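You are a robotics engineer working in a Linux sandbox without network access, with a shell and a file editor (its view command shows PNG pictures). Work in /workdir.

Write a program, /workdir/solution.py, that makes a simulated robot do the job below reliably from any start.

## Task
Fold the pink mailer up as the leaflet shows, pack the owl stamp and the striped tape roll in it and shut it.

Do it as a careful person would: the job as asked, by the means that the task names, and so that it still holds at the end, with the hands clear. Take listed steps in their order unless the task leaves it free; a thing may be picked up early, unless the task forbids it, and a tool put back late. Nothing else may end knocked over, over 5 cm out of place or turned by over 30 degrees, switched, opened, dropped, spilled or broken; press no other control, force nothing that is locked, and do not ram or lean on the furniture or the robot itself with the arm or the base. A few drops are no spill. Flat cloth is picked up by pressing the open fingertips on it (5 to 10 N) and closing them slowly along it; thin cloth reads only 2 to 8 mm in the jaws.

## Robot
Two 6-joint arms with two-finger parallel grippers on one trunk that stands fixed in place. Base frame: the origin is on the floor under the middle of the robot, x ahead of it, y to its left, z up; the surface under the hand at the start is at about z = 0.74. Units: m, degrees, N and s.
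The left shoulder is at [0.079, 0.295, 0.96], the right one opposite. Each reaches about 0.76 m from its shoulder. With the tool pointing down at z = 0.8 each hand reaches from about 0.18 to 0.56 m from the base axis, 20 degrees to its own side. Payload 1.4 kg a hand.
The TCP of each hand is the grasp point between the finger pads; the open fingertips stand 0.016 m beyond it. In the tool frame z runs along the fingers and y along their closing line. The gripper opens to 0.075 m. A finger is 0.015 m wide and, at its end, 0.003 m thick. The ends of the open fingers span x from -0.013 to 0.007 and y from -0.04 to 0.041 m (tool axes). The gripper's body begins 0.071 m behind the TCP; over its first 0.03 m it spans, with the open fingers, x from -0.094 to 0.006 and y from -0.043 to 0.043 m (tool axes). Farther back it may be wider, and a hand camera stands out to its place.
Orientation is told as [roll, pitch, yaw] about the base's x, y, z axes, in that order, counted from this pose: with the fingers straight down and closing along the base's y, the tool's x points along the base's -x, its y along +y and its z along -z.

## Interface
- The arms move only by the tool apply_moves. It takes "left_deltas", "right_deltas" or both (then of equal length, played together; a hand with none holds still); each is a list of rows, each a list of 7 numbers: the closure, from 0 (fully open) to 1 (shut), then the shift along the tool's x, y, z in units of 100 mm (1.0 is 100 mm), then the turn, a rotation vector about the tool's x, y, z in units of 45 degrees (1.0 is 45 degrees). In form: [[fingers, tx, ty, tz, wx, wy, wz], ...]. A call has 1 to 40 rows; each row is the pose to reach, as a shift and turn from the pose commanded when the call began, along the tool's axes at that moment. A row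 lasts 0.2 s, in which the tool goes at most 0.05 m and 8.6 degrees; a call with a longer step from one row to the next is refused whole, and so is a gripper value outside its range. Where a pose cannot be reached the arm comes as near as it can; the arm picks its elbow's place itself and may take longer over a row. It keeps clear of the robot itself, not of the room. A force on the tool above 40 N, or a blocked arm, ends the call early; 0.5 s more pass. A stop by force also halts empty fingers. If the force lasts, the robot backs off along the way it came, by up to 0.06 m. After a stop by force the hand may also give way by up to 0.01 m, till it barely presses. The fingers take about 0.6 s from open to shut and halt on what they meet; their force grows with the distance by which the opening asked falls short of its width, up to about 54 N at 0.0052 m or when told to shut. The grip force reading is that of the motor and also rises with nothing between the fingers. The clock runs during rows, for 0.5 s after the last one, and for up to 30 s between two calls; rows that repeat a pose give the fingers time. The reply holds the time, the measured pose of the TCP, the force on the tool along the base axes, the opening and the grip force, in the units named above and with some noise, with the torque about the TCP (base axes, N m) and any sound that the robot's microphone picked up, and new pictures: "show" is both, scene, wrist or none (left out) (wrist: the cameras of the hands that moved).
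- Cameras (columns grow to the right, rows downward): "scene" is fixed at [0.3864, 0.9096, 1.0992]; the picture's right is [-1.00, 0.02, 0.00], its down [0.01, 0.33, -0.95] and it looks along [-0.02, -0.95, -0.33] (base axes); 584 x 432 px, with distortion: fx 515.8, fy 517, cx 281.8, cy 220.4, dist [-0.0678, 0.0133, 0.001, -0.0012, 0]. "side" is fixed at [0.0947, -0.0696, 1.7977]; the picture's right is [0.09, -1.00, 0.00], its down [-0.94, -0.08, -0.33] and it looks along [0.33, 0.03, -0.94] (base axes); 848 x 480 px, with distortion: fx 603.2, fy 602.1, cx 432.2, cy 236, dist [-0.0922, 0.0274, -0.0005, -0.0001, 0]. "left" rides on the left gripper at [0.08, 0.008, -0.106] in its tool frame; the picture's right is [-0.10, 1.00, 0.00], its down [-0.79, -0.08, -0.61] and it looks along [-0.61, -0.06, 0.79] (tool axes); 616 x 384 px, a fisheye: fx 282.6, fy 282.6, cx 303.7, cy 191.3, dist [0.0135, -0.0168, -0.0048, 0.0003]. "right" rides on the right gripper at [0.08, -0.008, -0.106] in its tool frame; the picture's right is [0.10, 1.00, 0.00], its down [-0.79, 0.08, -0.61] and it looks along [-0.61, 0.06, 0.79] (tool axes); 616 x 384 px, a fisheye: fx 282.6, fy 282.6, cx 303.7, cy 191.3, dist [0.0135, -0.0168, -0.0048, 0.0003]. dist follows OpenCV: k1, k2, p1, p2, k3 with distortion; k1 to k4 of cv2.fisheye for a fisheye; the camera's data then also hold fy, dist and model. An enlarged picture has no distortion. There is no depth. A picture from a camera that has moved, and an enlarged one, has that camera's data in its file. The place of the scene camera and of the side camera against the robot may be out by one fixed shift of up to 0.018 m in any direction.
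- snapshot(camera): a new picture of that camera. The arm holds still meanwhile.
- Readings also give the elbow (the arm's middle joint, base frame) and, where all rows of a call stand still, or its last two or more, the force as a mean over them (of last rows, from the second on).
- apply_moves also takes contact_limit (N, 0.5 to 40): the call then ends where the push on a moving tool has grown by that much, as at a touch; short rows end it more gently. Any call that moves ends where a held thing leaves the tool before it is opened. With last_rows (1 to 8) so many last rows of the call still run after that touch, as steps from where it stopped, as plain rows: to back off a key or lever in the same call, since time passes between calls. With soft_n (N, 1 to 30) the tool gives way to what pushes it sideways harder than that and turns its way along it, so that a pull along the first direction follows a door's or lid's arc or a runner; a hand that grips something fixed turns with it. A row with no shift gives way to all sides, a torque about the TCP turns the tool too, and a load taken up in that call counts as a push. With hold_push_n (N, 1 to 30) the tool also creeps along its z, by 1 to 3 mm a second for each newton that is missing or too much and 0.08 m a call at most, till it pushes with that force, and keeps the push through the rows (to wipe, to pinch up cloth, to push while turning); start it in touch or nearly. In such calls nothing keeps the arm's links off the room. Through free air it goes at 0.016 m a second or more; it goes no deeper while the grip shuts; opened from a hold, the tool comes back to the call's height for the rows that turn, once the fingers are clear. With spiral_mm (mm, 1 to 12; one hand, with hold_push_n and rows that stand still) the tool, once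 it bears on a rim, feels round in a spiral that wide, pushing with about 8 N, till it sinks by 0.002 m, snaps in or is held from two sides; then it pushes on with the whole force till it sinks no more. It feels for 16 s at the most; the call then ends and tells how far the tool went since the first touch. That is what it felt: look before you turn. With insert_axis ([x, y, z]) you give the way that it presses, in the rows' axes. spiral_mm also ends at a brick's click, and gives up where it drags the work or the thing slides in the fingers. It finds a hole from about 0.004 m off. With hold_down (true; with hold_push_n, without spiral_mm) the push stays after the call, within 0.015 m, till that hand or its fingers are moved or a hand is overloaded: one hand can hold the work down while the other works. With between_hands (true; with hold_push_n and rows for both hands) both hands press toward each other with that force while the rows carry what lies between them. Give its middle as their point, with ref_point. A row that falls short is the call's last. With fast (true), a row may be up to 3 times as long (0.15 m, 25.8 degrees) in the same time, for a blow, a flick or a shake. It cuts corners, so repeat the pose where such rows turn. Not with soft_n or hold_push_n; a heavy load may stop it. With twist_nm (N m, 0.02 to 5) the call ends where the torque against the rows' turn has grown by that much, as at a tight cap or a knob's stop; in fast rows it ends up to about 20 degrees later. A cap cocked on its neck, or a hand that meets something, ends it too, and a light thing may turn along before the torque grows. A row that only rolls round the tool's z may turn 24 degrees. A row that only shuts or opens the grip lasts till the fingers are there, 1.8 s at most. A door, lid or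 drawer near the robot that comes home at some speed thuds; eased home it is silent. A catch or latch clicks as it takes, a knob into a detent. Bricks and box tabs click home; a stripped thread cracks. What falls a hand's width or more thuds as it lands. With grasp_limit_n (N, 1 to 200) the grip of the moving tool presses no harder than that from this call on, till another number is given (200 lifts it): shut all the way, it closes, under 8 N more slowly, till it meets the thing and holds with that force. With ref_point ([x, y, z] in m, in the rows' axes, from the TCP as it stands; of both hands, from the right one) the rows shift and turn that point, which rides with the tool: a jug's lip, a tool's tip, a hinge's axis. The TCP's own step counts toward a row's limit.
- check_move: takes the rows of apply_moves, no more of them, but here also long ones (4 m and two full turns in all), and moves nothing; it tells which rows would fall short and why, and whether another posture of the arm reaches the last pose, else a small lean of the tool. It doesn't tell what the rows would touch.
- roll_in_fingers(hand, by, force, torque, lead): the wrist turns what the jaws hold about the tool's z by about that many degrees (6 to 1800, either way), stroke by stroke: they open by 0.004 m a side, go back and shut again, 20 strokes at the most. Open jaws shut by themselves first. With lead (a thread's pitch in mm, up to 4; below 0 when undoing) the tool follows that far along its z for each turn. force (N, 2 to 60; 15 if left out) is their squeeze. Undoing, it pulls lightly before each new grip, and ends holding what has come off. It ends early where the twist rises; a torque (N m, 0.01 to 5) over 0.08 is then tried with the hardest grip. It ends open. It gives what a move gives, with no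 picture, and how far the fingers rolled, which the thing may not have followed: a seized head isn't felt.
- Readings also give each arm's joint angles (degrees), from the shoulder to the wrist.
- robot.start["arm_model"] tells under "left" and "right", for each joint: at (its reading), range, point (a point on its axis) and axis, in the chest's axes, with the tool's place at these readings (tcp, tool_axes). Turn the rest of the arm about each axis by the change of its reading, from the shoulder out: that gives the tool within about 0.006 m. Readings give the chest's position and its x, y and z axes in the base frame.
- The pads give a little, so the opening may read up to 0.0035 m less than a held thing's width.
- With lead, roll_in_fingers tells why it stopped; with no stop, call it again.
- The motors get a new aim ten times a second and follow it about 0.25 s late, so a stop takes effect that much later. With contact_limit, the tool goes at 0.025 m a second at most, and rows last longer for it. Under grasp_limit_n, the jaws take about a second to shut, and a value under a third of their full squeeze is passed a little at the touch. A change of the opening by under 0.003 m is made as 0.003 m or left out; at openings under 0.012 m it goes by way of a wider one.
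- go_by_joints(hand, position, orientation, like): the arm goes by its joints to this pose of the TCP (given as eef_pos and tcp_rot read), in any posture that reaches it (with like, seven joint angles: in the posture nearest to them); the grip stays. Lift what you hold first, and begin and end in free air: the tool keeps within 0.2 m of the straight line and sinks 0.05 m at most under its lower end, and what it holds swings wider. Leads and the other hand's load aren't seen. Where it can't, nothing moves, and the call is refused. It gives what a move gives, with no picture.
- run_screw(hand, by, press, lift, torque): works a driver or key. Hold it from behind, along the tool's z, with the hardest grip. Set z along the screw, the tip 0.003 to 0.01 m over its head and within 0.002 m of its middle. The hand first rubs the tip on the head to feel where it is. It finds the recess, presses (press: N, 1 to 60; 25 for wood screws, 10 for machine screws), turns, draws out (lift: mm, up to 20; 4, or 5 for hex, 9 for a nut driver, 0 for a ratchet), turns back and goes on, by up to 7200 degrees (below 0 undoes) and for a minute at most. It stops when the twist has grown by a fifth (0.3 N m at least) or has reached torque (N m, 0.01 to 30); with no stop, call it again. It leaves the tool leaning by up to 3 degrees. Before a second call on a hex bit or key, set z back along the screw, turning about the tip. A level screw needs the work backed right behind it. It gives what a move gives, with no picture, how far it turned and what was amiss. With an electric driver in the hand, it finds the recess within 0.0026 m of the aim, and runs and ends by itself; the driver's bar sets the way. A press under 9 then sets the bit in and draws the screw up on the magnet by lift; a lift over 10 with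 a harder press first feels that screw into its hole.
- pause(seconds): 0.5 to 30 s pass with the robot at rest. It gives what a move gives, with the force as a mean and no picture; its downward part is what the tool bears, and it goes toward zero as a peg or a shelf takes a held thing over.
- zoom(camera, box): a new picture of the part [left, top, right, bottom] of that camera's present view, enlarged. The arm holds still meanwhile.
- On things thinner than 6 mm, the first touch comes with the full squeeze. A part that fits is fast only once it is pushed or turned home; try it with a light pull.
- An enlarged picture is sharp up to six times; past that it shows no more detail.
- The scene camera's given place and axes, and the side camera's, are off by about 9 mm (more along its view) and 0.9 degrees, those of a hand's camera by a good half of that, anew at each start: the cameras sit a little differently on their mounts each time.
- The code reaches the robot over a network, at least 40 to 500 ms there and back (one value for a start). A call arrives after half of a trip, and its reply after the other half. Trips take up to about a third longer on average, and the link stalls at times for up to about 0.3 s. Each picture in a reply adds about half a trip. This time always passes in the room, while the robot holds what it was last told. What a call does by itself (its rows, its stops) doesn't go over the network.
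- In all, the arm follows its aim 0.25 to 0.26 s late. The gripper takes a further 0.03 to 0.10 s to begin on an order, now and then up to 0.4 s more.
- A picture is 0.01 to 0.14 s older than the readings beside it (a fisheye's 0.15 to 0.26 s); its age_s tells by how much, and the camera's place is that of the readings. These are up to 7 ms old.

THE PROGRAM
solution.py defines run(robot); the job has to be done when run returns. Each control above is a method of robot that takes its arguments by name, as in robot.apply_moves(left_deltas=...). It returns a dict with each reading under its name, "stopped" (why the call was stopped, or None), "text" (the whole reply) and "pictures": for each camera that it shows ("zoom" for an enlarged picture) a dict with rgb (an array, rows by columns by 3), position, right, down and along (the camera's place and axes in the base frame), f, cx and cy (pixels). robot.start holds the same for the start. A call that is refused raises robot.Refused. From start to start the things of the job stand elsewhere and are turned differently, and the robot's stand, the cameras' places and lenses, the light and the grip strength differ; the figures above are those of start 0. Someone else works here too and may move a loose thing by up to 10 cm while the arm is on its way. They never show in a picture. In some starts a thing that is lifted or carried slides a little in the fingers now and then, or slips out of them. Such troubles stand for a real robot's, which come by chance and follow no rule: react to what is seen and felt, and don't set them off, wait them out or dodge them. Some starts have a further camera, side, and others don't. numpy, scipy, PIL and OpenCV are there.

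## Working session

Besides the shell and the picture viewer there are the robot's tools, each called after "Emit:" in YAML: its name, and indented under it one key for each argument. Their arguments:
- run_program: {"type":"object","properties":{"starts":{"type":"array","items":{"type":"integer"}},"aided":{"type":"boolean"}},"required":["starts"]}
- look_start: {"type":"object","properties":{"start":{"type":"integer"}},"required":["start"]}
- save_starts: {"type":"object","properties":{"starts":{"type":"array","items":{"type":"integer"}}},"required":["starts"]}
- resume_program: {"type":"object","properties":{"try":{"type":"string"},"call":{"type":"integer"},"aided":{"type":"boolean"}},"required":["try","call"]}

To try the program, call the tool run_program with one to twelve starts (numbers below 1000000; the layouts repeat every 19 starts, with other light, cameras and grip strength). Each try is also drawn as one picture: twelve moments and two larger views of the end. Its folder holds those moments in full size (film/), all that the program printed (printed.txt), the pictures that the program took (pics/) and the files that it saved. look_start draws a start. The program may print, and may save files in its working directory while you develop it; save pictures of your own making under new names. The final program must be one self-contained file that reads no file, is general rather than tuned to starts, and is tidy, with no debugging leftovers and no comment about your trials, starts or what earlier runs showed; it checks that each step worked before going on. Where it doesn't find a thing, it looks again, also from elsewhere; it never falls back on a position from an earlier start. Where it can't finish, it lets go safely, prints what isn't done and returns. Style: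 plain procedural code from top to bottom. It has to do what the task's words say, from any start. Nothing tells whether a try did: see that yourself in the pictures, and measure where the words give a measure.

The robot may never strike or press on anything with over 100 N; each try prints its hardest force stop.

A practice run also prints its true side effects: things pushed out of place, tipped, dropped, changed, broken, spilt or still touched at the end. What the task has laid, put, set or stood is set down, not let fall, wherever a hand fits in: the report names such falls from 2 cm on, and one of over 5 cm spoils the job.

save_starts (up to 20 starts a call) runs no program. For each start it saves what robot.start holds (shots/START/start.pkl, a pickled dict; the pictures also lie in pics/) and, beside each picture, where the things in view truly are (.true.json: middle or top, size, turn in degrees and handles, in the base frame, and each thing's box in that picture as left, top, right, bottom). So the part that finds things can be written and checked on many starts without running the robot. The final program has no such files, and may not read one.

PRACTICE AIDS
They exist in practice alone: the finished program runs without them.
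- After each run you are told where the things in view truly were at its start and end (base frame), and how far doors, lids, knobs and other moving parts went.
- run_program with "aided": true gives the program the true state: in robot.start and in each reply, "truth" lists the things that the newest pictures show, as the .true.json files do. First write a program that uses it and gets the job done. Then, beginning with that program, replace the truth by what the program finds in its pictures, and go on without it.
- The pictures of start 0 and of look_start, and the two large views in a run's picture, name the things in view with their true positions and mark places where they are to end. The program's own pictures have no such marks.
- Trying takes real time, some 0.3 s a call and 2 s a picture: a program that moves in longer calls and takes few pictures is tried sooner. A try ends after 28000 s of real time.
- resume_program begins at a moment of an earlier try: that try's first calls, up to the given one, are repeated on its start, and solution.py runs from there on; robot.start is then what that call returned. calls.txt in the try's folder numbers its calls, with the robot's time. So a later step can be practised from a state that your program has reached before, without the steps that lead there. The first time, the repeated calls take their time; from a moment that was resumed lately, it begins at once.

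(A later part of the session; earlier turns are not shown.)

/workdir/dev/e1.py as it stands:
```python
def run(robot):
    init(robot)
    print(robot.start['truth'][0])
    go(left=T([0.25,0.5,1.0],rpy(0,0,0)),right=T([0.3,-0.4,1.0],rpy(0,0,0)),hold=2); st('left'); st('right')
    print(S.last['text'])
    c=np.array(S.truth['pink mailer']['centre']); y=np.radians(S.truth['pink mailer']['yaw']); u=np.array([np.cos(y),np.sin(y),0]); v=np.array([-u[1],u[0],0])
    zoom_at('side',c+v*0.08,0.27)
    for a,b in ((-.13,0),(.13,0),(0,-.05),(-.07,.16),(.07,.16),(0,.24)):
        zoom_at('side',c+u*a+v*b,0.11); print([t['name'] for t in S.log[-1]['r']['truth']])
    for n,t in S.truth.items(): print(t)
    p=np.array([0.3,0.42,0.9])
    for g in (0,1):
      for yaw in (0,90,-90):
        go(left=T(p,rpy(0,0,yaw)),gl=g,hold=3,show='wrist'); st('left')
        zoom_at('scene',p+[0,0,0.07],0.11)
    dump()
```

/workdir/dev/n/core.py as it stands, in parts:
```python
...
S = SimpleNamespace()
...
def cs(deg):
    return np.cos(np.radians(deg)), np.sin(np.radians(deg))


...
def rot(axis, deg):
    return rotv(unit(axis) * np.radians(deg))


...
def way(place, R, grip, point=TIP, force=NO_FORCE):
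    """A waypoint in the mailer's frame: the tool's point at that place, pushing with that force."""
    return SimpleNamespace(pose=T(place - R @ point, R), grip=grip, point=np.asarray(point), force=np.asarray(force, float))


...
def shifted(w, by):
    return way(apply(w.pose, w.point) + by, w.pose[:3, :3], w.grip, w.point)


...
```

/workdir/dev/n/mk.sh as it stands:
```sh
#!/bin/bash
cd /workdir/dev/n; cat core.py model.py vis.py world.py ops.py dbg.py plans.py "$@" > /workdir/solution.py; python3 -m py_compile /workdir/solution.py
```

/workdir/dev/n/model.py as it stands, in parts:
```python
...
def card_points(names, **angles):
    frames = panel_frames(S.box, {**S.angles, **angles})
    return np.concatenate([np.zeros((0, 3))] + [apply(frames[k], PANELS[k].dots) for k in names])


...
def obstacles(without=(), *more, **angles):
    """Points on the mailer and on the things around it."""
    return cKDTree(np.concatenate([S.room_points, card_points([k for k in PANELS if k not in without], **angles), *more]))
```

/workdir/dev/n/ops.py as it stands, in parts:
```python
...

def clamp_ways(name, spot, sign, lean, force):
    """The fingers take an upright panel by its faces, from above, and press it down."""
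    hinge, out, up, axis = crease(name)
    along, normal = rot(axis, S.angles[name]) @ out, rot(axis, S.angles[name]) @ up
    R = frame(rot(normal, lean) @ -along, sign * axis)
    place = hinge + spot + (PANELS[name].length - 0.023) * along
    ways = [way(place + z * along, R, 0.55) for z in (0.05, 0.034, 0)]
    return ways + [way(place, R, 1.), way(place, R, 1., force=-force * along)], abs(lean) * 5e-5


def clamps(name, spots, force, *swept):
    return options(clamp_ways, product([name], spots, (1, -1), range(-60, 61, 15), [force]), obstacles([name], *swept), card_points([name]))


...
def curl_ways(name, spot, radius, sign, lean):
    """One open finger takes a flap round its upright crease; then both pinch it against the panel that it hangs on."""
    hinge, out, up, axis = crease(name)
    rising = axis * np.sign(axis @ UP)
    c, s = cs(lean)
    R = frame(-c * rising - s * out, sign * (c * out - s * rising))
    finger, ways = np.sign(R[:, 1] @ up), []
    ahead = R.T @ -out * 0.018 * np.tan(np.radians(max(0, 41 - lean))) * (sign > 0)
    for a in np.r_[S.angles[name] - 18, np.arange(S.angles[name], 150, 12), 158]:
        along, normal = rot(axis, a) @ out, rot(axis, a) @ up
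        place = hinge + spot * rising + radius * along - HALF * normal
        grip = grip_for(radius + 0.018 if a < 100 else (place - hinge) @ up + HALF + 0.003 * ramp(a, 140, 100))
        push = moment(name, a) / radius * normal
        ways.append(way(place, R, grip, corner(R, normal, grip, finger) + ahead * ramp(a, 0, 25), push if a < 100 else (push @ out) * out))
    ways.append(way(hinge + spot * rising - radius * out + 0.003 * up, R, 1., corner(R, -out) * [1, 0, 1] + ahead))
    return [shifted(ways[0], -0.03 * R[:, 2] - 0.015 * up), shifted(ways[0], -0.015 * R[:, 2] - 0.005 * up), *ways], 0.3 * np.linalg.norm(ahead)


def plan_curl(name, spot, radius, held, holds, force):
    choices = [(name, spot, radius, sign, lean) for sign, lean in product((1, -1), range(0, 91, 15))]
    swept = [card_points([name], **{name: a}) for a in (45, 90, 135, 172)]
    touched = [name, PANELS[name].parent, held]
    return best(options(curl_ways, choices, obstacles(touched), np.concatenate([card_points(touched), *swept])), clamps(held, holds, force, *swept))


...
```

```bash
cd /workdir/dev/n; cat dbg.py plans.py e1.py rs.py dry.py fake.py t4.py t8.py why.py ins.py
```

```text
# ---------------------------------------------------------------- DEBUG
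import pickle, time, base64, zlib
np.set_printoptions(formatter={'all':lambda x:'%g'%x},linewidth=200)
class D: said={}; marks={}; log={}; truth={}; k=0; cheat=True; calls=0; pics=True
_note=note
def note(r):
    _note(r); D.calls+=1
    for t in r.get('truth') or []: D.truth[t['name']]=t
    D.log[D.calls]=dict(r={k:v for k,v in r.items()},state=state())
    msg=[x for x in r['text'].split('\n') if not re.match(r'(time_s|stops so far|left_|right_|chest|(left|right) joints allow|zoom|picture|a new|the picture)',x)]
    if any(msg) and 'left_eef_pos' in r and not r.get('pictures'): print('   MSG',D.calls,[m[:170] for m in msg])
    return r
def state(): return pickle.dumps({k:v for k,v in vars(S).items() if k not in ('robot','last','fixed','arm')})
def dump(): pickle.dump(D.log,open('log.pkl','wb')); pickle.dump(D.marks,open('marks.pkl','wb'))
def tang(): return {k:D.truth['pink mailer '+k]['now'] for k in HINGES if 'pink mailer '+k in D.truth}
def tbox():
    t=D.truth['pink mailer']; return T([*t['centre'][:2],TABLE],rot(UP,t['yaw']))
def short(k): return ''.join(w[0] for w in k.split())
def push(h):
    q=joints(h); M,ax,pt=fk(h,q); dq=np.radians(ik(h,S.command[h])[0]-ik(h,reading(h))[0])
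    J=np.cross(ax[0],apply(M[0],TIP)-pt[0]); w=1/np.array([.5,.5,.5,.1,.1,.1])
    return S.box[:3,:3].T@np.linalg.lstsq(J*w[:,None],STIFFNESS*dq*w,rcond=None)[0]
def line(tag,*hp):
    s='%d %s t%.0f'%(D.calls,tag,S.last['time_s'])
    for h,p in zip(hp[::2],hp[1::2]): s+=' %s%s F%s o%.1f'%(h[0],np.round(in_box(h,p)*1000,1),np.round(push(h),1),S.last[h+'_opening']*1000)
    if 'pink mailer' in D.truth:
        t=D.truth['pink mailer']; s+=' box %.0f,%.0f,%g,%g'%(t['centre'][0]*1000,t['centre'][1]*1000,t['yaw'],t['tilt'])
    now=tang(); every='MARK' in tag
    print(s,*['%s=%g'%(short(k),a) for k,a in now.items() if (abs(a)>0.9 if every else abs(a-D.said.get(k,0))>0.45)]); D.said.update({k:a for k,a in now.items() if every or abs(a-D.said.get(k,0))>0.45})
def draw(v,k=2):
    im=cv2.resize(v.pic['rgb'][:,:,::-1],None,fx=k,fy=k,interpolation=cv2.INTER_CUBIC); e=visible_edges(v,S.box,S.angles)
    if len(e.at):
        off,w=match_edges(v,e,3)
        for q,o,ww in zip(e.at,off,w): cv2.circle(im,tuple(((q+0.5)*k-0.5).round().astype(int)),1,(0,255,0) if ww>0 and abs(o)<1.5 else (255,0,0),-1)
    return im
def cheat():
    for k,a in tang().items():
        if abs(a-S.angles[k])>1: expect(k,a,1)
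    e=np.linalg.inv(getattr(S,'tb',tbox()))@tbox(); S.tb=tbox()
    if apart(e,np.eye(4))[0]>0.006 or apart(e,np.eye(4))[1]>3: print('   box moved',np.round(e[:2,3]*1000,1),round(apart(e,np.eye(4))[1],1)); S.box=S.box@e; loosen(.003,1)
_observe=observe
def observe(views,*a,**kw):
    if D.cheat and D.truth: cheat()
    s=_observe(views,*a,**kw)
    if D.pics:
        for v in views: cv2.imwrite('v%03d_%s.jpg'%(D.calls,v.name),draw(v,2 if v.name in HANDS else 1))
    ta=tang(); bad=['%s:%.0f/%g'%(short(k),S.angles[k],ta[k]) for k in ta if abs(S.angles[k]-ta[k])>2.5]
    line('see %s %.2f %s'%(','.join(v.name for v in views),s,' '.join(bad)))
    return s
def begin(robot):
    if 'SAVED' in globals():
        S.robot=robot; vars(S).update(pickle.loads(zlib.decompress(base64.b64decode(SAVED)))); S.fixed=S.fixed_meta; S.arm=S.arm_saved; D.truth=S.truth_saved; D.calls=SAVED_CALL-1; note(robot.start); return
    set_up(robot); S.box=np.eye(4); D.calls=-1; note(robot.start); S.arm_saved=S.arm
    S.fixed_meta={k:{**p,'rgb':np.zeros((*p['rgb'].shape[:2],0),np.uint8)} for k,p in S.fixed.items()}
    S.box=tbox(); S.room_points=np.array([[2.,0,0]])
    vs=[view_of(k,p,robot.start) for k,p in robot.start['pictures'].items()]
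    observe([v for v in vs if v.name not in HANDS],(20,14,9,6,4,3))
    observe([v for v in vs if v.name in HANDS],(30,24,14,9,6,4,3))
def mark(name):
    S.truth_saved=D.truth; D.marks[name]=(D.calls,state()); del S.truth_saved; line('== MARK '+name+' cpu%.0f'%time.process_time())
def run(robot):
    begin(robot); names=[k for k,_ in STEPS]
    first=names.index(SAVED_MARK)+1 if 'SAVED' in globals() else 0
    try:
        for k,f in STEPS[first:]:
            f(); mark(k)
            if k==globals().get('STOP'): break
    except Trouble as e: print('TROUBLE',e)
    finally: dump()
def go_line(o):
    print('  go',o.hand,'room %.0f/%.0f'%(o.room*1000,S.room*1000),aims(o.hand,o.ways)[0][2].round(),o.again.func.__name__,*[a if isinstance(a,str) else np.round(a,3) for a in o.again.args if not isinstance(a,list)])
EAR=0.0775
def ear_holds(s): return [(-s*u*U+0.083*V,a,0.6) for u in (0.,0.03) for a in (U,V)]
FRONT=('front wall',[k*U for k in (-.045,-.025,.025,.045)],134,[(u*U+0.032*V,U,0.6) for u in (-.04,0,.04)])
def ear_args(side): return (side+' front ear',0.0856,0.033,'front wall',[-SIDE[side]*k*U for k in (0,.02,.04)],8)
def wing_args(side): return (side+' lid wing',0.1745,0.038,'tuck flap',[-SIDE[side]*k*U for k in (0,.02,.04)],2)
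def side_holds(done):
    outer=done+' outer wall'
    return clamps('front wall',[SIDE[done]*k*U for k in (.02,.045)],10)+options(clamp_ways,product([outer],[k*V for k in (-.02,0,.02)],(1,-1),range(-60,61,15),[10]),obstacles(side_panels(done)+[done+' front ear',done+' back ear']))
def first():
    for h in HANDS: park(h)
    look('left','right','scene')
def place(x,y,yaw,name='left back ear',spot=EAR*V): carry(name,spot,[T([x,y,TABLE],rot(UP,yaw))])
def r1(side):
    swept=[card_points(carried('back wall'),**{'back wall':a}) for a in (30,60)]
    spots=[(-SIDE[side]*0.12*U+v*V,a,0.6,sign,lean,6) for v in (-.02,0.02) for a in (U,V) for sign in (1,-1) for lean in LEANS]
    o,helper=best(raisings(side,(5,20,35),60),options(press_ways,spots,obstacles((),*swept)))
    hold(helper); raise_wall(o,60); h=o.hand
    follow(0.008,3,**{h:o.ways[-2:7:-1]}); line('down',h,TIP); free_ear(h); expect('back wall',25,5); look(h,'scene')
def r2(side):
    R=raisings(side,(44,50,56),87); a=S.angles['back wall']; S.angles['back wall']=87
    w,o=best(side_options(OTHER[side]),R); S.angles['back wall']=a
    raise_wall(o,87); S.holding[o.hand]=True; let_go(w.hand); look(o.hand,'scene'); S.next=(w.hand,w.again.args)
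def s1():
    h,args=S.next; o=options(side_ways,[args],obstacles(PANELS),hands=[h])[0]; roll_side(o); look(h,'scene')
def rel():
    h=S.next[0]; here=np.linalg.inv(S.box)@true_pose(h)
    for g in (0.85,0.7,0.4): follow(rest=1,**{h:way(apply(here,TIP),here[:3,:3],g)}); line('open',h,TIP)
    look(h,'scene')
STEPS=[('first',first),('s2',None),
 ('place',lambda:place(.42,.10,-115)),
 ('fsw',lambda:sweep(*FRONT)),
 ('lea',lambda:curl(*ear_args('left'))),
 ('rea',lambda:curl(*ear_args('right'))),
 ('r1',lambda:r1('right')),
 ('r2',lambda:r2('right')),
 ('sd1',s1),('rel',rel),
]
# usage: rs.py exp.py [RUN mark] [stop]  -> builds solution.py (optionally for resume)
import sys,pickle,glob,zlib,base64,subprocess
a=sys.argv[1:]; subprocess.run(['./mk.sh',a[0]],cwd='/workdir/dev/n',check=True); add=''
if len(a)>=3 and a[1]!='-':
    d=sorted(glob.glob('/workdir/runs/'+a[1]+'*'))[-1]; c,s=pickle.load(open(d+'/marks.pkl','rb'))[a[2]]
    log=pickle.load(open(d+'/log.pkl','rb')); st=pickle.loads(s)
    last=[log[k]['r'] for k in sorted(log) if k<=c and 'left_eef_pos' in log[k]['r']]
    if last: st['last']={k:v for k,v in last[-1].items() if k not in('pictures','truth')}
    open('/tmp/resume_from','w').write(d)
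    add+='SAVED=%r\nSAVED_CALL=%d\nSAVED_MARK=%r\n'%(base64.b64encode(zlib.compress(pickle.dumps(st))),c,a[2]); print(d.split('/')[-1],'call',c)
if len(a)>=4: add+='STOP=%r\n'%a[3]
open('/workdir/solution.py','a').write(add)
# dry run of the built solution.py (resume or start N) on a perfect robot
exec(open('/workdir/dev/n/fake.py').read())
import os; os.chdir('/tmp')
r=setup(int(sys.argv[1]) if len(sys.argv)>1 else 6)
if 'SAVED' in G:
    log=pickle.load(open(open('/tmp/resume_from').read()+'/log.pkl','rb')); c=G['SAVED_CALL']
    r.start=log[c]['r']; r.r=dict(pickle.loads(G['zlib'].decompress(G['base64'].b64decode(G['SAVED'])))['last']); r.r['text']=''; r.r['stopped']=None
f0=G['flip']
def flip(name,*a,**k): f0(name,*a,**k); S.angles[name]=16
G['tang']=lambda:S.angles
G['line']=lambda t,*a:print(t,'t%.0f'%S.last['time_s']) if 'MARK' in t else None
tb=G['tbox']; G['tbox']=lambda:S.box if S.box[2,3] else tb()
G.update(flip=flip); G['run'](r)
# dry run of solution.py against a perfect kinematic robot: checks planning only
import sys,pickle,json,glob,time
import numpy as np
src=open('/workdir/solution.py').read(); G={}; exec(src,G); S=G['S']; D=G['D']
from scipy.spatial.transform import Rotation as Rot
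class Refused(Exception): pass
class Fake:
    Refused=Refused
    def __init__(s,n):
        s.start=pickle.load(open('/workdir/shots/%d/start.pkl'%n,'rb')); tr={}
        for f in glob.glob('/workdir/shots/%d/pics/*.true.json'%n):
            for t in json.load(open(f))['things']: tr[t['name']]=t
        s.start['truth']=list(tr.values()); s.r={k:v for k,v in s.start.items() if k not in('pictures','truth')}; s.r['text']=''; s.r['stopped']=None
        s.rows=0; s.calls=0
    def apply_moves(s,**k):
        s.r=dict(s.r); n=0
        for h in G['HANDS']:
            if h+'_deltas' in k:
                R=np.array(k[h+'_deltas']); n=len(R); assert n<=40 and R[:,0].min()>=0 and R[:,0].max()<=1,R[:,0]
                M=[np.eye(4)]+[G['T'](r[1:4]/10,G['rotv'](np.radians(r[4:]*45))) for r in R]
                for a,b in zip(M,M[1:]):
                    d=G['apart'](a,b); assert d[0]<=0.05 and d[1]<=8.6,d
                P=S.command[h]@M[-1]; q=G['ik'](h,P)[0]
                s.r[h+'_eef_pos']=P[:3,3]; s.r[h+'_tcp_rot']=Rot.from_matrix(P[:3,:3]*[-1,1,-1]).as_euler('xyz',degrees=True)
                s.r[h+'_joint angles']=np.insert(q,2,0); s.r[h+'_opening']=0.075*(1-R[-1,0])
        s.r['time_s']+=0.2*n+0.6; return s.r
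    def pause(s,seconds): return s.r
def setup(n):
    r=Fake(n); D.truth={}; D.pics=False; G['observe']=lambda *a,**k:1.; G['picture']=lambda *a,**k:None; G['dump']=lambda:None
    G['line']=lambda *a:None; G['retrim']=lambda *a:0.; G['scan']=lambda *a:None
    return r
import sys,subprocess
exec(open('fake.py').read())
r=setup(4); G['begin'](r); globals().update(G)
for h in HANDS: S.offset[h]*=0
def tr(f):
    try: o=f(); return '%s%2.0f'%((o[0] if isinstance(o,tuple) else o).hand[0],S.room*1000)
    except Trouble: return ' --'
def row(x,y,yaw,only=None):
    S.box=T([x,y,TABLE],rot(UP,yaw)); a=S.angles; a.update(dict.fromkeys(HINGES,0.)); out={}
    def do(k,f):
        if not only or k in only: out[k]=tr(f)
    a.update({'left back ear':101,'right back ear':101})
    do('ffl',lambda:best(options(flip_ways,product(['front wall'],[k*0.045*U for k in (-1,1)],(1,-1),LEANS,[.008]),obstacles())))
    a.update({'front wall':14,'left inner wall':17,'right inner wall':17})
    do('fsw',lambda:plan_sweep(*FRONT)); a['front wall']=85
    for s in HANDS: do(s[0]+'ea',lambda:plan_curl(*ear_args(s))); a[s+' front ear']=101
    for s in HANDS:
        a['back wall']=0; do(s[0]+'r1',lambda:best(raisings(s,(5,20,35),60)))
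        a['back wall']=29; R=raisings(s,(44,50,56),87); a['back wall']=87
        do(s[0]+'r2',lambda:best(R)); do(OTHER[s][0]+'s1',lambda:best(side_options(OTHER[s]),R))
        a['back wall']=0; do(s[0]+'r0',lambda:best(raisings(s,(44,50,56),87))); a['back wall']=87
    for s in HANDS:
        a.update(dict.fromkeys(side_panels(OTHER[s]),90)); a.update(dict(zip(side_panels(s),(0,0,17))))
        do(s[0]+'s2',lambda:best(side_options(s),side_holds(OTHER[s])))
    for s in HANDS: a.update(dict.fromkeys(side_panels(s),90))
    for s in HANDS: do(s[0]+'wi',lambda:plan_curl(*wing_args(s))); a[s+' lid wing']=101
    lid=carried('lid')
    do('low',lambda:best(options(lower_ways,product([k*U for k in (-.03,.03)],(0,90,-90,180),(-20,0,20)),obstacles(lid)))); a['lid']=44
    do('tuk',lambda:best(options(tuck_ways,product([k*U for k in (-.03,.03)],(1,-1),range(-30,31,15)),obstacles(lid+['front wall']))))
    return out
if __name__=='__main__':
    for i,p in enumerate(eval(sys.argv[1])):
        o=row(*p,sys.argv[2:])
        if not i: print('              ',*o)
        print('%.2f %.2f %4d '%p,*o.values(),flush=True)
exec(open('t4.py').read().split("if __name__")[0]); exec(open('why.py').read()); explain(int(sys.argv[2]))
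print(row(*eval(sys.argv[1]),sys.argv[3:]))
NAMES=['f%d'%i for i in range(10)]*2+['body']*9+['motor','st1','st2','cam','J5a','J5b','J4a','J4b']+['fore%d'%i for i in range(5)]+['up%d'%i for i in range(5)]
def why_options(make,choices,things,handled=None,which=PAST_FINGERS,hands=HANDS,n=3):
    rows=[]
    for c in choices:
        ways,cost=make(*c)
        for h in hands if ways else ():
            q,told=aims(h,ways); lo,hi=S.arm[h].range.T; Q=np.r_[q,told]
            jr=0.002*np.minimum(Q-lo-[0,0,14,0,8,0],hi-Q-[0,0,0,0,8,0]); i,j=np.unravel_index(jr.argmin(),jr.shape)
            p=[(jr.min(),'J%d@%d=%.0f'%(j+1,i%len(q),Q[i,j]))]; B=balls(h,q,[w.grip for w in ways])
            o=np.maximum(BEAM[0]-B,B-BEAM[1]); d=np.linalg.norm(np.maximum(o,0),axis=-1)+np.minimum(o.max(-1),0)-BALL_RADII
            def add(d,w,t): i,j=np.unravel_index(d.argmin(),d.shape); p.append((d.min(),'%s:%s@%d'%(t,NAMES[w[j]],i)))
            add(d,EVERY_BALL,'beam'); w=PAST_TIPS; add(B[:,w,2]-TABLE-BALL_RADII[w]+.006,w,'table'); add(things.query(B[:,w])[0]-BALL_RADII[w]+.006,w,'thing')
            if handled is not None: add(cKDTree(handled).query(B[:,which])[0]-BALL_RADII[which],which,'held')
            p.sort(); rows.append((p[0][0],h[0],[x if isinstance(x,str) else np.round(x,3) for x in c if not isinstance(x,(str,list))],['%.0f %s'%(a*1000,b) for a,b in p[:3]]))
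    rows.sort(key=lambda r:-r[0]); print('  #',make.__name__)
    for h in 'lr':
        for r in [r for r in rows if r[1]==h][:n]: print('    ',r[1],*r[2],'|',*r[3],sep='  ')
def explain(n=2):
    o=G['options']
    def both(make,choices,*a,**k): choices=list(choices); why_options(make,choices,*a,n=n,**k); return o(make,choices,*a,**k)
    G['options']=globals()['options']=both
# usage: exec in python: load('023'); at(call) restores S to the state after that call
import sys,pickle,glob,numpy as np
G={}; 
def load(run):
    global log,S,D
    d=sorted(glob.glob('/workdir/runs/'+run+'*'))[-1]; exec(open(d+'/solution.py').read(),G); globals().update(G)
    log=pickle.load(open(d+'/log.pkl','rb')); S=G['S']; D=G['D']
def at(c):
    vars(S).update(pickle.loads(log[c]['state'])); S.arm=S.arm_saved; S.fixed=S.fixed_meta
    S.last=[log[k]['r'] for k in sorted(log) if k<=c and 'left_eef_pos' in log[k]['r']][-1]; D.calls=c
    for k in sorted(log):
        if k<=c:
            for t in log[k]['r'].get('truth') or []: D.truth[t['name']]=t
    if c+1 in log: S.command=pickle.loads(log[c+1]['state'])['command']
```

```bash
cd /workdir/dev/n; python3 rs.py e1.py 029 fsw && python3 dry.py | tail -20
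```

```text
029_start6 call 169
  go right room 29/26 [49 41 94 16 79 -12] clamp_ways front wall [0.04 0 0] -1 30 8
  go left room 26/26 [-8 45 98 57 67 54] curl_ways left front ear 0.086 0.033 -1 30
== MARK lea cpu1 t449
  go left room 26/26 [15 37 99 53 61 -101] clamp_ways front wall [-0.04 -0 -0] 1 -30 8
  go right room 26/26 [53 24 134 -22 79 -6] curl_ways right front ear 0.086 0.033 1 45
== MARK rea cpu2 t503
  go left room 36/24 [7 53 79 48 90 72] press_ways [-0.12 0.02 0] [0 1 0] 0.6 1 0 6
  go right room 24/24 [28 57 68 47 77 52] raise_ways right 5 76 60
== MARK r1 cpu2 t537
  go right room 1/1 [26 76 34 75 68 42] raise_ways right 44 76 87
== MARK r2 cpu3 t552
  go left room 34/1 [-12 62 66 57 57 -34] side_ways left [-0 -0.02 -0] -1 -15 30
== MARK sd1 cpu3 t593
== MARK rel cpu3 t596
```

Emit:
resume_program:
  try: "029_start6"
  call: 169
  aided: true

```text
start 6: the program ran to its end; ended at 447 s after 25 calls; force stops 0; side effects: mailer front is still touched; mailer left front ear is still touched; picture: runs/030_start6/film.png
truly, at the start (base frame, m): pink mailer middle [0.419, 0.116, 0.741], turned -105.0 degrees; owl stamp middle [0.41, -0.171, 0.753], turned 165.0 degrees; pink mailer inside top [0.423, 0.115, 0.743], turned -105.0 degrees; striped tape roll middle [0.383, -0.249, 0.753], turned -20.0 degrees; order tray middle [0.397, -0.209, 0.744], turned 160.0 degrees; pink mailer right inner wall middle [0.371, -0.067, 0.741], turned to -0.0 degrees (shut 90.0, open 0.0); pink mailer right wall top middle [0.38, -0.034, 0.741], turned to -0.0 degrees (shut 90.0, open 0.0); pink mailer front wall middle [0.339, 0.137, 0.741], turned to 0.0 degrees (shut 90.0, open 0.0); pink mailer right outer wall middle [0.388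, 0.0, 0.741], turned to -0.0 degrees (shut 90.0, open 0.0); pink mailer right front ear middle [0.313, 0.032, 0.741], turned to -0.0 degrees (shut 90.0, open 0.0); pink mailer left front ear middle [0.367, 0.24, 0.741], turned to -0.0 degrees (shut 90.0, open 0.0); pink mailer right back ear middle [0.471, -0.009, 0.741], turned to 0.0 degrees (shut 90.0, open 0.0); pink mailer left outer wall middle [0.449, 0.232, 0.741], turned to -0.0 degrees (shut 90.0, open 0.0); pink mailer right lid wing middle [0.552, -0.023, 0.741], turned to 0.0 degrees (shut 90.0, open 0.0); pink mailer left wall top middle [0.458, 0.266, 0.741], turned to -0.0 degrees (shut 90.0, open 0.0); pink mailer back wall middle [0.499, 0.095, 0.741], turned to -0.0 degrees (shut 90.0, open 0.0)
truly, at the end (base frame, m): pink mailer middle [0.417, 0.1, 0.742], turned -118.0 degrees; owl stamp middle [0.41, -0.171, 0.753], turned 165.0 degrees; pink mailer inside top [0.421, 0.099, 0.743], turned -118.0 degrees; striped tape roll middle [0.383, -0.249, 0.753], turned -20.0 degrees; pink mailer left front ear middle [0.416, 0.176, 0.771], turned to 144.2 degrees (shut 90.0, open 0.0); pink mailer front wall middle [0.373, 0.124, 0.773], turned to 93.1 degrees (shut 90.0, open 0.0); pink mailer right front ear middle [0.314, 0.038, 0.772], turned to -33.1 degrees (shut 90.0, open 0.0); pink mailer left outer wall middle [0.473, 0.207, 0.742], turned to 0.0 degrees (shut 90.0, open 0.0); pink mailer right outer wall middle [0.362, -0.006, 0.742], turned to 0.1 degrees (shut 90.0, open 0.0); pink mailer left wall top middle [0.49, 0.237, 0.742], turned to 0.4 degrees (shut 90.0, open 0.0); pink mailer left back ear middle [0.527, 0.134, 0.764], turned to 101.0 degrees (shut 90.0, open 0.0); pink mailer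 right wall top middle [0.345, -0.037, 0.742], turned to -0.5 degrees (shut 90.0, open 0.0); pink mailer right back ear middle [0.452, -0.008, 0.764], turned to 102.2 degrees (shut 90.0, open 0.0); pink mailer back wall middle [0.491, 0.062, 0.742], turned to -0.0 degrees (shut 90.0, open 0.0); pink mailer left inner wall middle [0.505, 0.266, 0.751], turned to 16.7 degrees (shut 90.0, open 0.0); pink mailer right inner wall middle [0.33, -0.065, 0.75], turned to 16.7 degrees (shut 90.0, open 0.0)
truly, parts that move: pink mailer right inner wall turns from 90 (shut) to 0 (open) degrees: -0 at the start, -0 to 16.7 on the way, 16.7 at the end; pink mailer right wall top turns from 90 (shut) to 0 (open) degrees: -0 at the start, -0.6 to -0 on the way, -0.5 at the end; pink mailer front wall turns from 90 (shut) to 0 (open) degrees: 0 at the start, 0 to 155.2 on the way, 93.1 at the end; pink mailer right outer wall turns from 90 (shut) to 0 (open) degrees: -0 at the start, -0 to 0.1 on the way, 0.1 at the end; pink mailer right front ear turns from 90 (shut) to 0 (open) degrees: -0 at the start, -59.3 to -0 on the way, -33.1 at the end; pink mailer left front ear turns from 90 (shut) to 0 (open) degrees: -0 at the start, -55.2 to 144.4 on the way, 144.2 at the end; pink mailer right back ear turns from 90 (shut) to 0 (open) degrees: 0 at the start, 0 to 102.4 on the way, 102.2 at the end; pink mailer left outer wall turns from 90 (shut) to 0 (open) degrees: -0 at the start, -0 to -0 on the way, 0 at the end
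  go right room 29/26 [49 41 94 16 79 -12] clamp_ways front wall [0.04 0 0] -1 30 8
171 see right 0.70  t415 box 416,108,-116,0 fw=92.9 lfe=-30.6 lbe=101.1 lwt=0.5 liw=16.7 rfe=-33.1 rbe=102.3 rwt=-0.6 riw=16.7
174 hold t423 r[41.2 -49.8 39.2] F[-0.3 -0.3 -8.6] o2.5 box 416,109,-116,0 fw=93.6
176 see right,scene 0.62  t423 box 416,109,-116,0
  go left room 26/26 [-8 45 98 57 67 54] curl_ways left front ear 0.086 0.033 -1 30
178 see left 0.70  t426 box 416,109,-116,0
182 t [-113 -67 37] t432 l[-110.6 -68.3 35.7] F[0.1 0.2 -0.2] o51.1 box 416,109,-116,0 lfe=-19.3
183 t [-116 -61 36] t433 l[-114.8 -62 35.8] F[0 0.4 -0.3] o51.1 box 416,109,-116,0 lfe=-11.7
184 t [-118 -54 36] t434 l[-117 -55.6 35.8] F[-0 0.5 -0.4] o51.1 box 416,109,-116,0 lfe=-4.7
185 t [-118 -47 35] t435 l[-116 -47.4 37.6] F[-0.1 0.6 -0.6] o51.1 box 416,109,-116,0 lfe=7
186 t [-117 -41 35] t437 l[-117.5 -39.7 34.8] F[0.1 0.9 -0.7] o51.1 box 416,109,-116,0 lfe=16.1
187 t [-114 -34 34] t438 l[-116.3 -34.4 34] F[0.8 1.2 -0.9] o51.1 box 416,109,-116,0 lfe=26.2
188 t [-111 -28 34] t439 l[-112.7 -29.1 33.3] F[1.5 1.3 -0.9] o51.1 box 416,109,-116,0 lfe=37.5
189 t [-106 -24 34] t440 l[-111.1 -26.8 33.6] F[3.2 1.8 -1.9] o50.8 box 416,109,-116,0 lfe=41.7
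190 t [-100 -20 33] t442 l[-109.1 -24.3 33.7] F[5.8 2.7 -3.5] o50.8 box 416,108,-116,0 lfe=43.9
191 t [-94 -17 33] t443 l[-105.4 -18.9 33.7] F[8.7 2.9 -4.8] o50.6 box 417,104,-118,0 lfe=46.8
192 t [-87 -16 33] t444 l[-94.4 -12.8 33.9] F[10.4 1.9 -4.9] o50.8 box 418,101,-118,0 fw=92.9 lfe=65.9
193 t [-80 -17 33] t446 l[-88.9 -17 31.4] F[12.4 2.4 -5.3] o36.3 box 418,101,-118,0 lfe=72.7
194 t [-73 -18 33] t447 l[-40.1 -11.9 34.3] F[1.9 -0.7 0.4] o33.4 box 417,100,-118,0 lfe=144.4
TROUBLE the left hand is held up
```

```bash
cd /workdir/dev/n
python3 - <<'E'
s=open('ops.py').read()
s=s.replace('''    ways = [way(place + z * along, R, 0.55) for z in (0.05, 0.034, 0)]
    return ways + [way(place, R, 1.), way(place, R, 1., force=-force * along)], abs(lean) * 5e-5
''','''    ways = [way(place + z * along, R, 0.55) for z in (0.05, 0.034, 0)] + [way(place, R, 1.)]
    back = rot(axis, min(0, most - S.angles[name]))
    return ways + [way(hinge + back @ (place - hinge), back @ R, 1., force=-force * along - 0.4 * min(8, max(0, S.angles[name] - most)) * normal)], abs(lean) * 5e-5
''').replace("def clamp_ways(name, spot, sign, lean, force):","def clamp_ways(name, spot, sign, lean, force, most=180):")
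s=s.replace("product([name], spots, (1, -1), range(-60, 61, 15), [force]), obstacles([name], *swept), card_points([name]))","product([name], spots, (1, -1), range(-60, 61, 15), [force], [most]), obstacles([name], *swept), card_points([name]))").replace("def clamps(name, spots, force, *swept):","def clamps(name, spots, force, *swept, most=180):")
s=s.replace("clamps(held, holds, force, *swept))","clamps(held, holds, force, *swept, most=84 if held == 'front wall' else 180))")
open('ops.py','w').write(s)
E
python3 rs.py e1.py 029 fsw && python3 dry.py | tail -3
```

```text
029_start6 call 169
  go left room 34/1 [-12 62 66 57 57 -34] side_ways left [-0 -0.02 -0] -1 -15 30
== MARK sd1 cpu3 t596
== MARK rel cpu3 t599
```

Emit:
resume_program:
  try: "029_start6"
  call: 169
  aided: true

```text
start 6: the program ran to its end; ended at 505 s after 51 calls; force stops 0; side effects: mailer front is still touched; mailer right front ear is still touched; picture: runs/031_start6/film.png
truly, at the start (base frame, m): pink mailer middle [0.419, 0.116, 0.741], turned -105.0 degrees; owl stamp middle [0.41, -0.171, 0.753], turned 165.0 degrees; pink mailer inside top [0.423, 0.115, 0.743], turned -105.0 degrees; striped tape roll middle [0.383, -0.249, 0.753], turned -20.0 degrees; order tray middle [0.397, -0.209, 0.744], turned 160.0 degrees; pink mailer right inner wall middle [0.371, -0.067, 0.741], turned to -0.0 degrees (shut 90.0, open 0.0); pink mailer right wall top middle [0.38, -0.034, 0.741], turned to -0.0 degrees (shut 90.0, open 0.0); pink mailer front wall middle [0.339, 0.137, 0.741], turned to 0.0 degrees (shut 90.0, open 0.0); pink mailer right outer wall middle [0.388, 0.0, 0.741], turned to -0.0 degrees (shut 90.0, open 0.0); pink mailer right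 front ear middle [0.313, 0.032, 0.741], turned to -0.0 degrees (shut 90.0, open 0.0); pink mailer left front ear middle [0.367, 0.24, 0.741], turned to -0.0 degrees (shut 90.0, open 0.0); pink mailer right back ear middle [0.471, -0.009, 0.741], turned to 0.0 degrees (shut 90.0, open 0.0); pink mailer left outer wall middle [0.449, 0.232, 0.741], turned to -0.0 degrees (shut 90.0, open 0.0); pink mailer right lid wing middle [0.552, -0.023, 0.741], turned to 0.0 degrees (shut 90.0, open 0.0); pink mailer left wall top middle [0.458, 0.266, 0.741], turned to -0.0 degrees (shut 90.0, open 0.0); pink mailer back wall middle [0.499, 0.095, 0.741], turned to -0.0 degrees (shut 90.0, open 0.0)
truly, at the end (base frame, m): pink mailer middle [0.414, 0.116, 0.742], turned -112.0 degrees; owl stamp middle [0.41, -0.171, 0.753], turned 165.0 degrees; pink mailer inside top [0.418, 0.114, 0.743], turned -112.0 degrees; striped tape roll middle [0.383, -0.249, 0.753], turned -20.0 degrees; pink mailer left front ear middle [0.415, 0.205, 0.774], turned to 93.3 degrees (shut 90.0, open 0.0); pink mailer front wall middle [0.363, 0.136, 0.772], turned to 83.3 degrees (shut 90.0, open 0.0); pink mailer right front ear middle [0.309, 0.062, 0.769], turned to -79.6 degrees (shut 90.0, open 0.0); pink mailer left outer wall middle [0.459, 0.227, 0.742], turned to 0.0 degrees (shut 90.0, open 0.0); pink mailer left wall top middle [0.471, 0.259, 0.742], turned to 0.4 degrees (shut 90.0, open 0.0); pink mailer right outer wall middle [0.369, 0.004, 0.742], turned to 0.3 degrees (shut 90.0, open 0.0); pink mailer left back ear middle [0.52, 0.16, 0.764], turned to 101.0 degrees (shut 90.0, open 0.0); pink mailer right wall top middle [0.356, -0.028, 0.742], turned to -0.5 degrees (shut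 90.0, open 0.0); pink mailer back wall middle [0.491, 0.085, 0.742], turned to -0.0 degrees (shut 90.0, open 0.0); pink mailer left inner wall middle [0.484, 0.29, 0.751], turned to 16.7 degrees (shut 90.0, open 0.0); pink mailer right inner wall middle [0.344, -0.058, 0.75], turned to 16.7 degrees (shut 90.0, open 0.0); pink mailer right back ear middle [0.46, 0.011, 0.764], turned to 102.2 degrees (shut 90.0, open 0.0)
truly, parts that move: pink mailer right inner wall turns from 90 (shut) to 0 (open) degrees: -0 at the start, -0 to 16.7 on the way, 16.7 at the end; pink mailer right wall top turns from 90 (shut) to 0 (open) degrees: -0 at the start, -0.6 to -0 on the way, -0.5 at the end; pink mailer front wall turns from 90 (shut) to 0 (open) degrees: 0 at the start, 0 to 92.9 on the way, 83.3 at the end; pink mailer right outer wall turns from 90 (shut) to 0 (open) degrees: -0 at the start, -0 to 0.4 on the way, 0.3 at the end; pink mailer right front ear turns from 90 (shut) to 0 (open) degrees: -0 at the start, -79.7 to -0 on the way, -79.6 at the end; pink mailer left front ear turns from 90 (shut) to 0 (open) degrees: -0 at the start, -30.6 to 172 on the way, 93.3 at the end; pink mailer right back ear turns from 90 (shut) to 0 (open) degrees: 0 at the start, 0 to 102.3 on the way, 102.2 at the end; pink mailer left outer wall turns from 90 (shut) to 0 (open) degrees: -0 at the start, -0 to -0 on the way, 0 at the end
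nt ear 0.086 0.033 -1 30
178 see left 0.79  t427 box 413,111,-115,0
183 t [-113 -73 33] t434 l[-110.3 -73.8 33.5] F[-0.3 -0.2 0.2] o51.1 box 413,111,-115,0 lfe=-16.2
184 t [-116 -67 34] t435 l[-115.3 -68 34] F[-0.2 0.2 -0.3] o51.1 box 413,111,-115,0 lfe=-9.9
185 t [-118 -61 35] t436 l[-118.2 -61.3 34.3] F[0 0.5 -0.6] o51.1 box 413,111,-115,0 lfe=-2.7
186 t [-118 -54 35] t438 l[-117.5 -53.8 36.4] F[-0.1 0.5 -0.5] o51.1 box 413,111,-115,0 lfe=8.8
187 t [-117 -47 36] t439 l[-117.4 -46.1 36.2] F[0.1 0.7 -0.3] o51.1 box 413,111,-115,0 lfe=17.3
188 t [-114 -41 37] t440 l[-115.6 -40.6 37] F[0.7 1.1 -0.5] o51.1 box 413,111,-115,0 lfe=27.4
189 t [-111 -35 38] t441 l[-111.7 -35 37.6] F[1.3 1.2 -0.6] o51.1 box 413,111,-115,0 lfe=39.5
190 t [-106 -30 38] t442 l[-105.7 -28.9 38.2] F[1.5 0.8 -0.3] o51.1 box 413,111,-115,0 lfe=54.3
191 t [-100 -26 39] t443 l[-99.1 -25.4 38.1] F[1.6 0.6 -0.1] o51.1 box 413,111,-115,0 lfe=68.2
192 t [-94 -24 39] t445 l[-90.8 -25 37.2] F[1.2 0.3 0.5] o51.1 box 413,111,-115,0 lfe=82.7
193 t [-87 -23 39] t446 l[-85.2 -25.3 38.8] F[1.5 0.1 0.2] o51.1 box 413,111,-115,0 lfe=93.6
194 t [-80 -23 39] t447 l[-77.3 -21.9 41.3] F[1.5 -0 -0.1] o37.3 box 413,111,-115,0 lfe=107.1
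195 t [-73 -25 39] t449 l[-71.6 -25.3 37.8] F[0.9 -0.3 0.4] o34.3 box 413,111,-115,0 lfe=118.3
196 t [-67 -28 38] t450 l[-66.8 -28.4 37.2] F[0.7 -0.2 0.5] o30.4 box 413,111,-115,0 lfe=127.8
197 t [-62 -32 38] t452 l[-61.9 -33.4 37.2] F[0.9 0.3 0.6] o25.5 box 413,110,-115,0 lfe=141.3
198 t [-57 -38 37] t453 l[-60.6 -36.1 36.9] F[1 -0 0.5] o19.6 box 413,110,-115,0 lfe=146.7
199 t [-55 -42 37] t455 l[-59.6 -40.7 36.5] F[1.7 0.3 0] o15.6 box 413,110,-116,0 lfe=155.7
200 pinched t456 l[-58.2 -50.2 34.5] F[1.5 0.6 -0.4] o5.3 r[40.8 -59.8 39.8] F[-0.5 -3 -8.8] o2.5 box 414,109,-116,0 lfe=172
204 see left,scene 0.71  t465 box 410,113,-115,0 fw=92.3 lfe=93.3
204 == MARK lea cpu1 t465 box 410,113,-115,0 fw=92.3 lfe=93.3 lbe=101 liw=16.7 rfe=-33 rbe=102.2 riw=16.7
  go left room 28/24 [15 36 101 52 61 -102] clamp_ways front wall [-0.04 -0 -0] 1 -30 8 84
207 see left 0.79  t481 box 410,113,-115,0
210 hold t490 l[-40.7 -60.6 39.5] F[0.6 -3.6 -8.8] o2.5 box 408,113,-115,0 fw=83.9
212 see left,scene 0.67  t490 box 408,113,-115,0
  go right room 24/24 [54 25 134 -22 80 -6] curl_ways right front ear 0.086 0.033 1 45
214 see right 0.50  t496 box 408,113,-115,0
220 t [112 -75 33] t504 r[90.6 -92.7 41.1] F[-0.2 8.3 -8.2] o50.1 box 414,116,-112,0 fw=83.3 rfe=-79.6
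TROUBLE the right hand is held up
```

```bash
cd /workdir/dev/n; python3 - <<'E'
s=open('ops.py').read()
s=s.replace('''    for a in np.r_[S.angles[name] - 18, np.arange(S.angles[name], 150, 12), 158]:
''','''    for a in [*np.arange(S.angles[name], 150, 12), 158]:
''').replace('''    return [shifted(ways[0], -0.03 * R[:, 2] - 0.015 * up), shifted(ways[0], -0.015 * R[:, 2] - 0.005 * up), *ways], 0.3 * np.linalg.norm(ahead)''',
'''    behind = shifted(ways[0], (0.018 * cs(min(S.angles[name], 0))[1] - 0.011) * up)
    return [shifted(behind, -0.03 * R[:, 2] - 0.015 * up), shifted(behind, -0.015 * R[:, 2] - 0.005 * up), behind, *ways], 0.3 * np.linalg.norm(ahead)''')
open('ops.py','w').write(s)
E
python3 rs.py e1.py 031 lea && python3 dry.py | tail -3
```

```text
031_start6 call 204
  go left room 35/5 [-13 54 84 32 50 -26] side_ways left [0 0 0] -1 -30 30
== MARK sd1 cpu3 t609
== MARK rel cpu3 t612
```

Emit:
resume_program:
  try: "031_start6"
  call: 204
  aided: true

```text
start 6: the program ran to its end; ended at 524 s after 31 calls; force stops 0; side effects: mailer front is still touched; mailer right front ear is still touched; picture: runs/032_start6/film.png
truly, at the start (base frame, m): pink mailer middle [0.419, 0.116, 0.741], turned -105.0 degrees; owl stamp middle [0.41, -0.171, 0.753], turned 165.0 degrees; pink mailer inside top [0.423, 0.115, 0.743], turned -105.0 degrees; striped tape roll middle [0.383, -0.249, 0.753], turned -20.0 degrees; order tray middle [0.397, -0.209, 0.744], turned 160.0 degrees; pink mailer right inner wall middle [0.371, -0.067, 0.741], turned to -0.0 degrees (shut 90.0, open 0.0); pink mailer right wall top middle [0.38, -0.034, 0.741], turned to -0.0 degrees (shut 90.0, open 0.0); pink mailer front wall middle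 [0.339, 0.137, 0.741], turned to 0.0 degrees (shut 90.0, open 0.0); pink mailer right outer wall middle [0.388, 0.0, 0.741], turned to -0.0 degrees (shut 90.0, open 0.0); pink mailer right front ear middle [0.313, 0.032, 0.741], turned to -0.0 degrees (shut 90.0, open 0.0); pink mailer left front ear middle [0.367, 0.24, 0.741], turned to -0.0 degrees (shut 90.0, open 0.0); pink mailer right back ear middle [0.471, -0.009, 0.741], turned to 0.0 degrees (shut 90.0, open 0.0); pink mailer left outer wall middle [0.449, 0.232, 0.741], turned to -0.0 degrees (shut 90.0, open 0.0); pink mailer right lid wing middle [0.552, -0.023, 0.741], turned to 0.0 degrees (shut 90.0, open 0.0); pink mailer left wall top middle [0.458, 0.266, 0.741], turned to -0.0 degrees (shut 90.0, open 0.0); pink mailer back wall middle [0.499, 0.095, 0.741], turned to -0.0 degrees (shut 90.0, open 0.0)
truly, at the end (base frame, m): pink mailer middle [0.404, 0.114, 0.742], turned -115.0 degrees; owl stamp middle [0.41, -0.171, 0.753], turned 165.0 degrees; pink mailer inside top [0.407, 0.112, 0.743], turned -115.0 degrees; striped tape roll middle [0.383, -0.249, 0.753], turned -20.0 degrees; pink mailer right front ear middle [0.34, 0.067, 0.773], turned to 134.2 degrees (shut 90.0, open 0.0); pink mailer front wall middle [0.355, 0.137, 0.773], turned to 85.1 degrees (shut 90.0, open 0.0); pink mailer left front ear middle [0.411, 0.203, 0.773], turned to 93.3 degrees (shut 90.0, open 0.0); pink mailer right outer wall middle [0.352, 0.005, 0.742], turned to 0.3 degrees (shut 90.0, open 0.0); pink mailer right wall top middle [0.337, -0.026, 0.742], turned to -0.5 degrees (shut 90.0, open 0.0); pink mailer left outer wall middle [0.455, 0.222, 0.742], turned to 0.0 degrees (shut 90.0, open 0.0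); pink mailer right inner wall middle [0.323, -0.056, 0.751], turned to 16.7 degrees (shut 90.0, open 0.0); pink mailer right back ear middle [0.443, 0.006, 0.764], turned to 102.2 degrees (shut 90.0, open 0.0); pink mailer left wall top middle [0.47, 0.254, 0.742], turned to 0.4 degrees (shut 90.0, open 0.0); pink mailer left back ear middle [0.512, 0.152, 0.764], turned to 101.0 degrees (shut 90.0, open 0.0); pink mailer back wall middle [0.479, 0.078, 0.742], turned to 0.0 degrees (shut 90.0, open 0.0); pink mailer left inner wall middle [0.484, 0.283, 0.751], turned to 16.7 degrees (shut 90.0, open 0.0)
truly, parts that move: pink mailer right inner wall turns from 90 (shut) to 0 (open) degrees: -0 at the start, -0 to 16.7 on the way, 16.7 at the end; pink mailer right wall top turns from 90 (shut) to 0 (open) degrees: -0 at the start, -0.6 to -0 on the way, -0.5 at the end; pink mailer front wall turns from 90 (shut) to 0 (open) degrees: 0 at the start, 0 to 92.9 on the way, 85.1 at the end; pink mailer right outer wall turns from 90 (shut) to 0 (open) degrees: -0 at the start, -0 to 0.4 on the way, 0.3 at the end; pink mailer right front ear turns from 90 (shut) to 0 (open) degrees: -0 at the start, -33.1 to 134.2 on the way, 134.2 at the end; pink mailer left front ear turns from 90 (shut) to 0 (open) degrees: -0 at the start, -30.6 to 172 on the way, 93.3 at the end; pink mailer right back ear turns from 90 (shut) to 0 (open) degrees: 0 at the start, 0 to 102.3 on the way, 102.2 at the end; pink mailer left outer wall turns from 90 (shut) to 0 (open) degrees: -0 at the start, -0 to -0 on the way, 0 at the end
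  go left room 14/14 [11 42 97 57 47 -109] clamp_ways front wall [-0.02 -0 -0] 1 -45 8 84
208 see left 0.90  t482 box 410,113,-115,0 fw=92.3 lfe=93.3 lbe=101 liw=16.7 rfe=-33 rbe=102.2 rwt=-0.5 riw=16.7
211 hold t490 l[-19.8 -63.2 37.8] F[1 -3.3 -8.1] o2.5 box 404,114,-115,0 fw=85.1
   box moved [1.6 -5.9] 0.0
213 see left,scene 0.82  t490 box 404,114,-115,0
  go right room 25/14 [59 28 118 4 85 -3] curl_ways right front ear 0.086 0.033 1 30
215 see right 0.69  t497 box 404,114,-115,0
221 t [112 -74 34] t505 r[114.1 -76.3 29.5] F[0.8 -0 1.6] o51.1 box 404,114,-115,0 rfe=-24.3
222 t [115 -68 34] t506 r[115.8 -70.3 32.2] F[0.8 0.3 1.8] o50.8 box 404,114,-115,0 rfe=-16.7
223 t [117 -62 35] t508 r[117.7 -62 34.5] F[0.4 0.5 1.3] o50.8 box 404,114,-115,0 rfe=-5.7
224 t [118 -55 35] t509 r[112.1 -57.3 38.5] F[0.7 0.9 0.9] o50.8 box 404,114,-115,0 rfe=2
225 t [117 -48 36] t510 r[113.4 -47.1 39.4] F[0.7 1.2 0.4] o50.8 box 403,114,-115,0 rfe=23.1
226 t [115 -41 36] t512 r[112.6 -40.9 39.2] F[0.7 1.6 0] o50.8 box 403,114,-115,0 rfe=33.2
227 t [112 -35 37] t513 r[111.2 -35.2 39.8] F[-0.7 1.8 -1.7] o50.8 box 403,114,-115,0 rfe=42.7
228 t [107 -30 37] t514 r[105.5 -29.8 40.5] F[-1.4 1.8 -2.7] o50.8 box 403,114,-115,0 rfe=57
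229 t [102 -26 38] t515 r[100.4 -23.9 39.5] F[-1.2 1.2 -2.2] o50.8 box 403,114,-115,0 rfe=69.8
230 t [96 -23 38] t516 r[92.1 -21.9 39.6] F[-1.3 0.8 -1.8] o50.8 box 403,114,-115,0 rfe=84.6
231 t [89 -22 38] t518 r[86.5 -22 39.4] F[-1.4 0.4 -1.9] o50.8 box 403,114,-115,0 rfe=94.6
232 t [82 -22 38] t519 r[79.9 -23.3 38.5] F[-1.4 0.2 -1.7] o51.1 box 403,114,-115,0 rfe=105.9
233 t [75 -23 38] t520 r[75.2 -22.3 37.4] F[-1.4 0.3 -1.3] o35.0 box 403,114,-115,0 rfe=114.8
234 t [69 -26 38] t522 r[69.6 -24 37.6] F[-1.4 0.2 -1.3] o32.0 box 403,114,-115,0 rfe=121.2
   MSG 235 ['stopped in row 2 (right hand): the held thing left the tool; the commanded pose is now the measured one']
TROUBLE a move was cut short: stopped in row 2 (right hand): the held thing left the tool; the commanded pose is now the measured one
```

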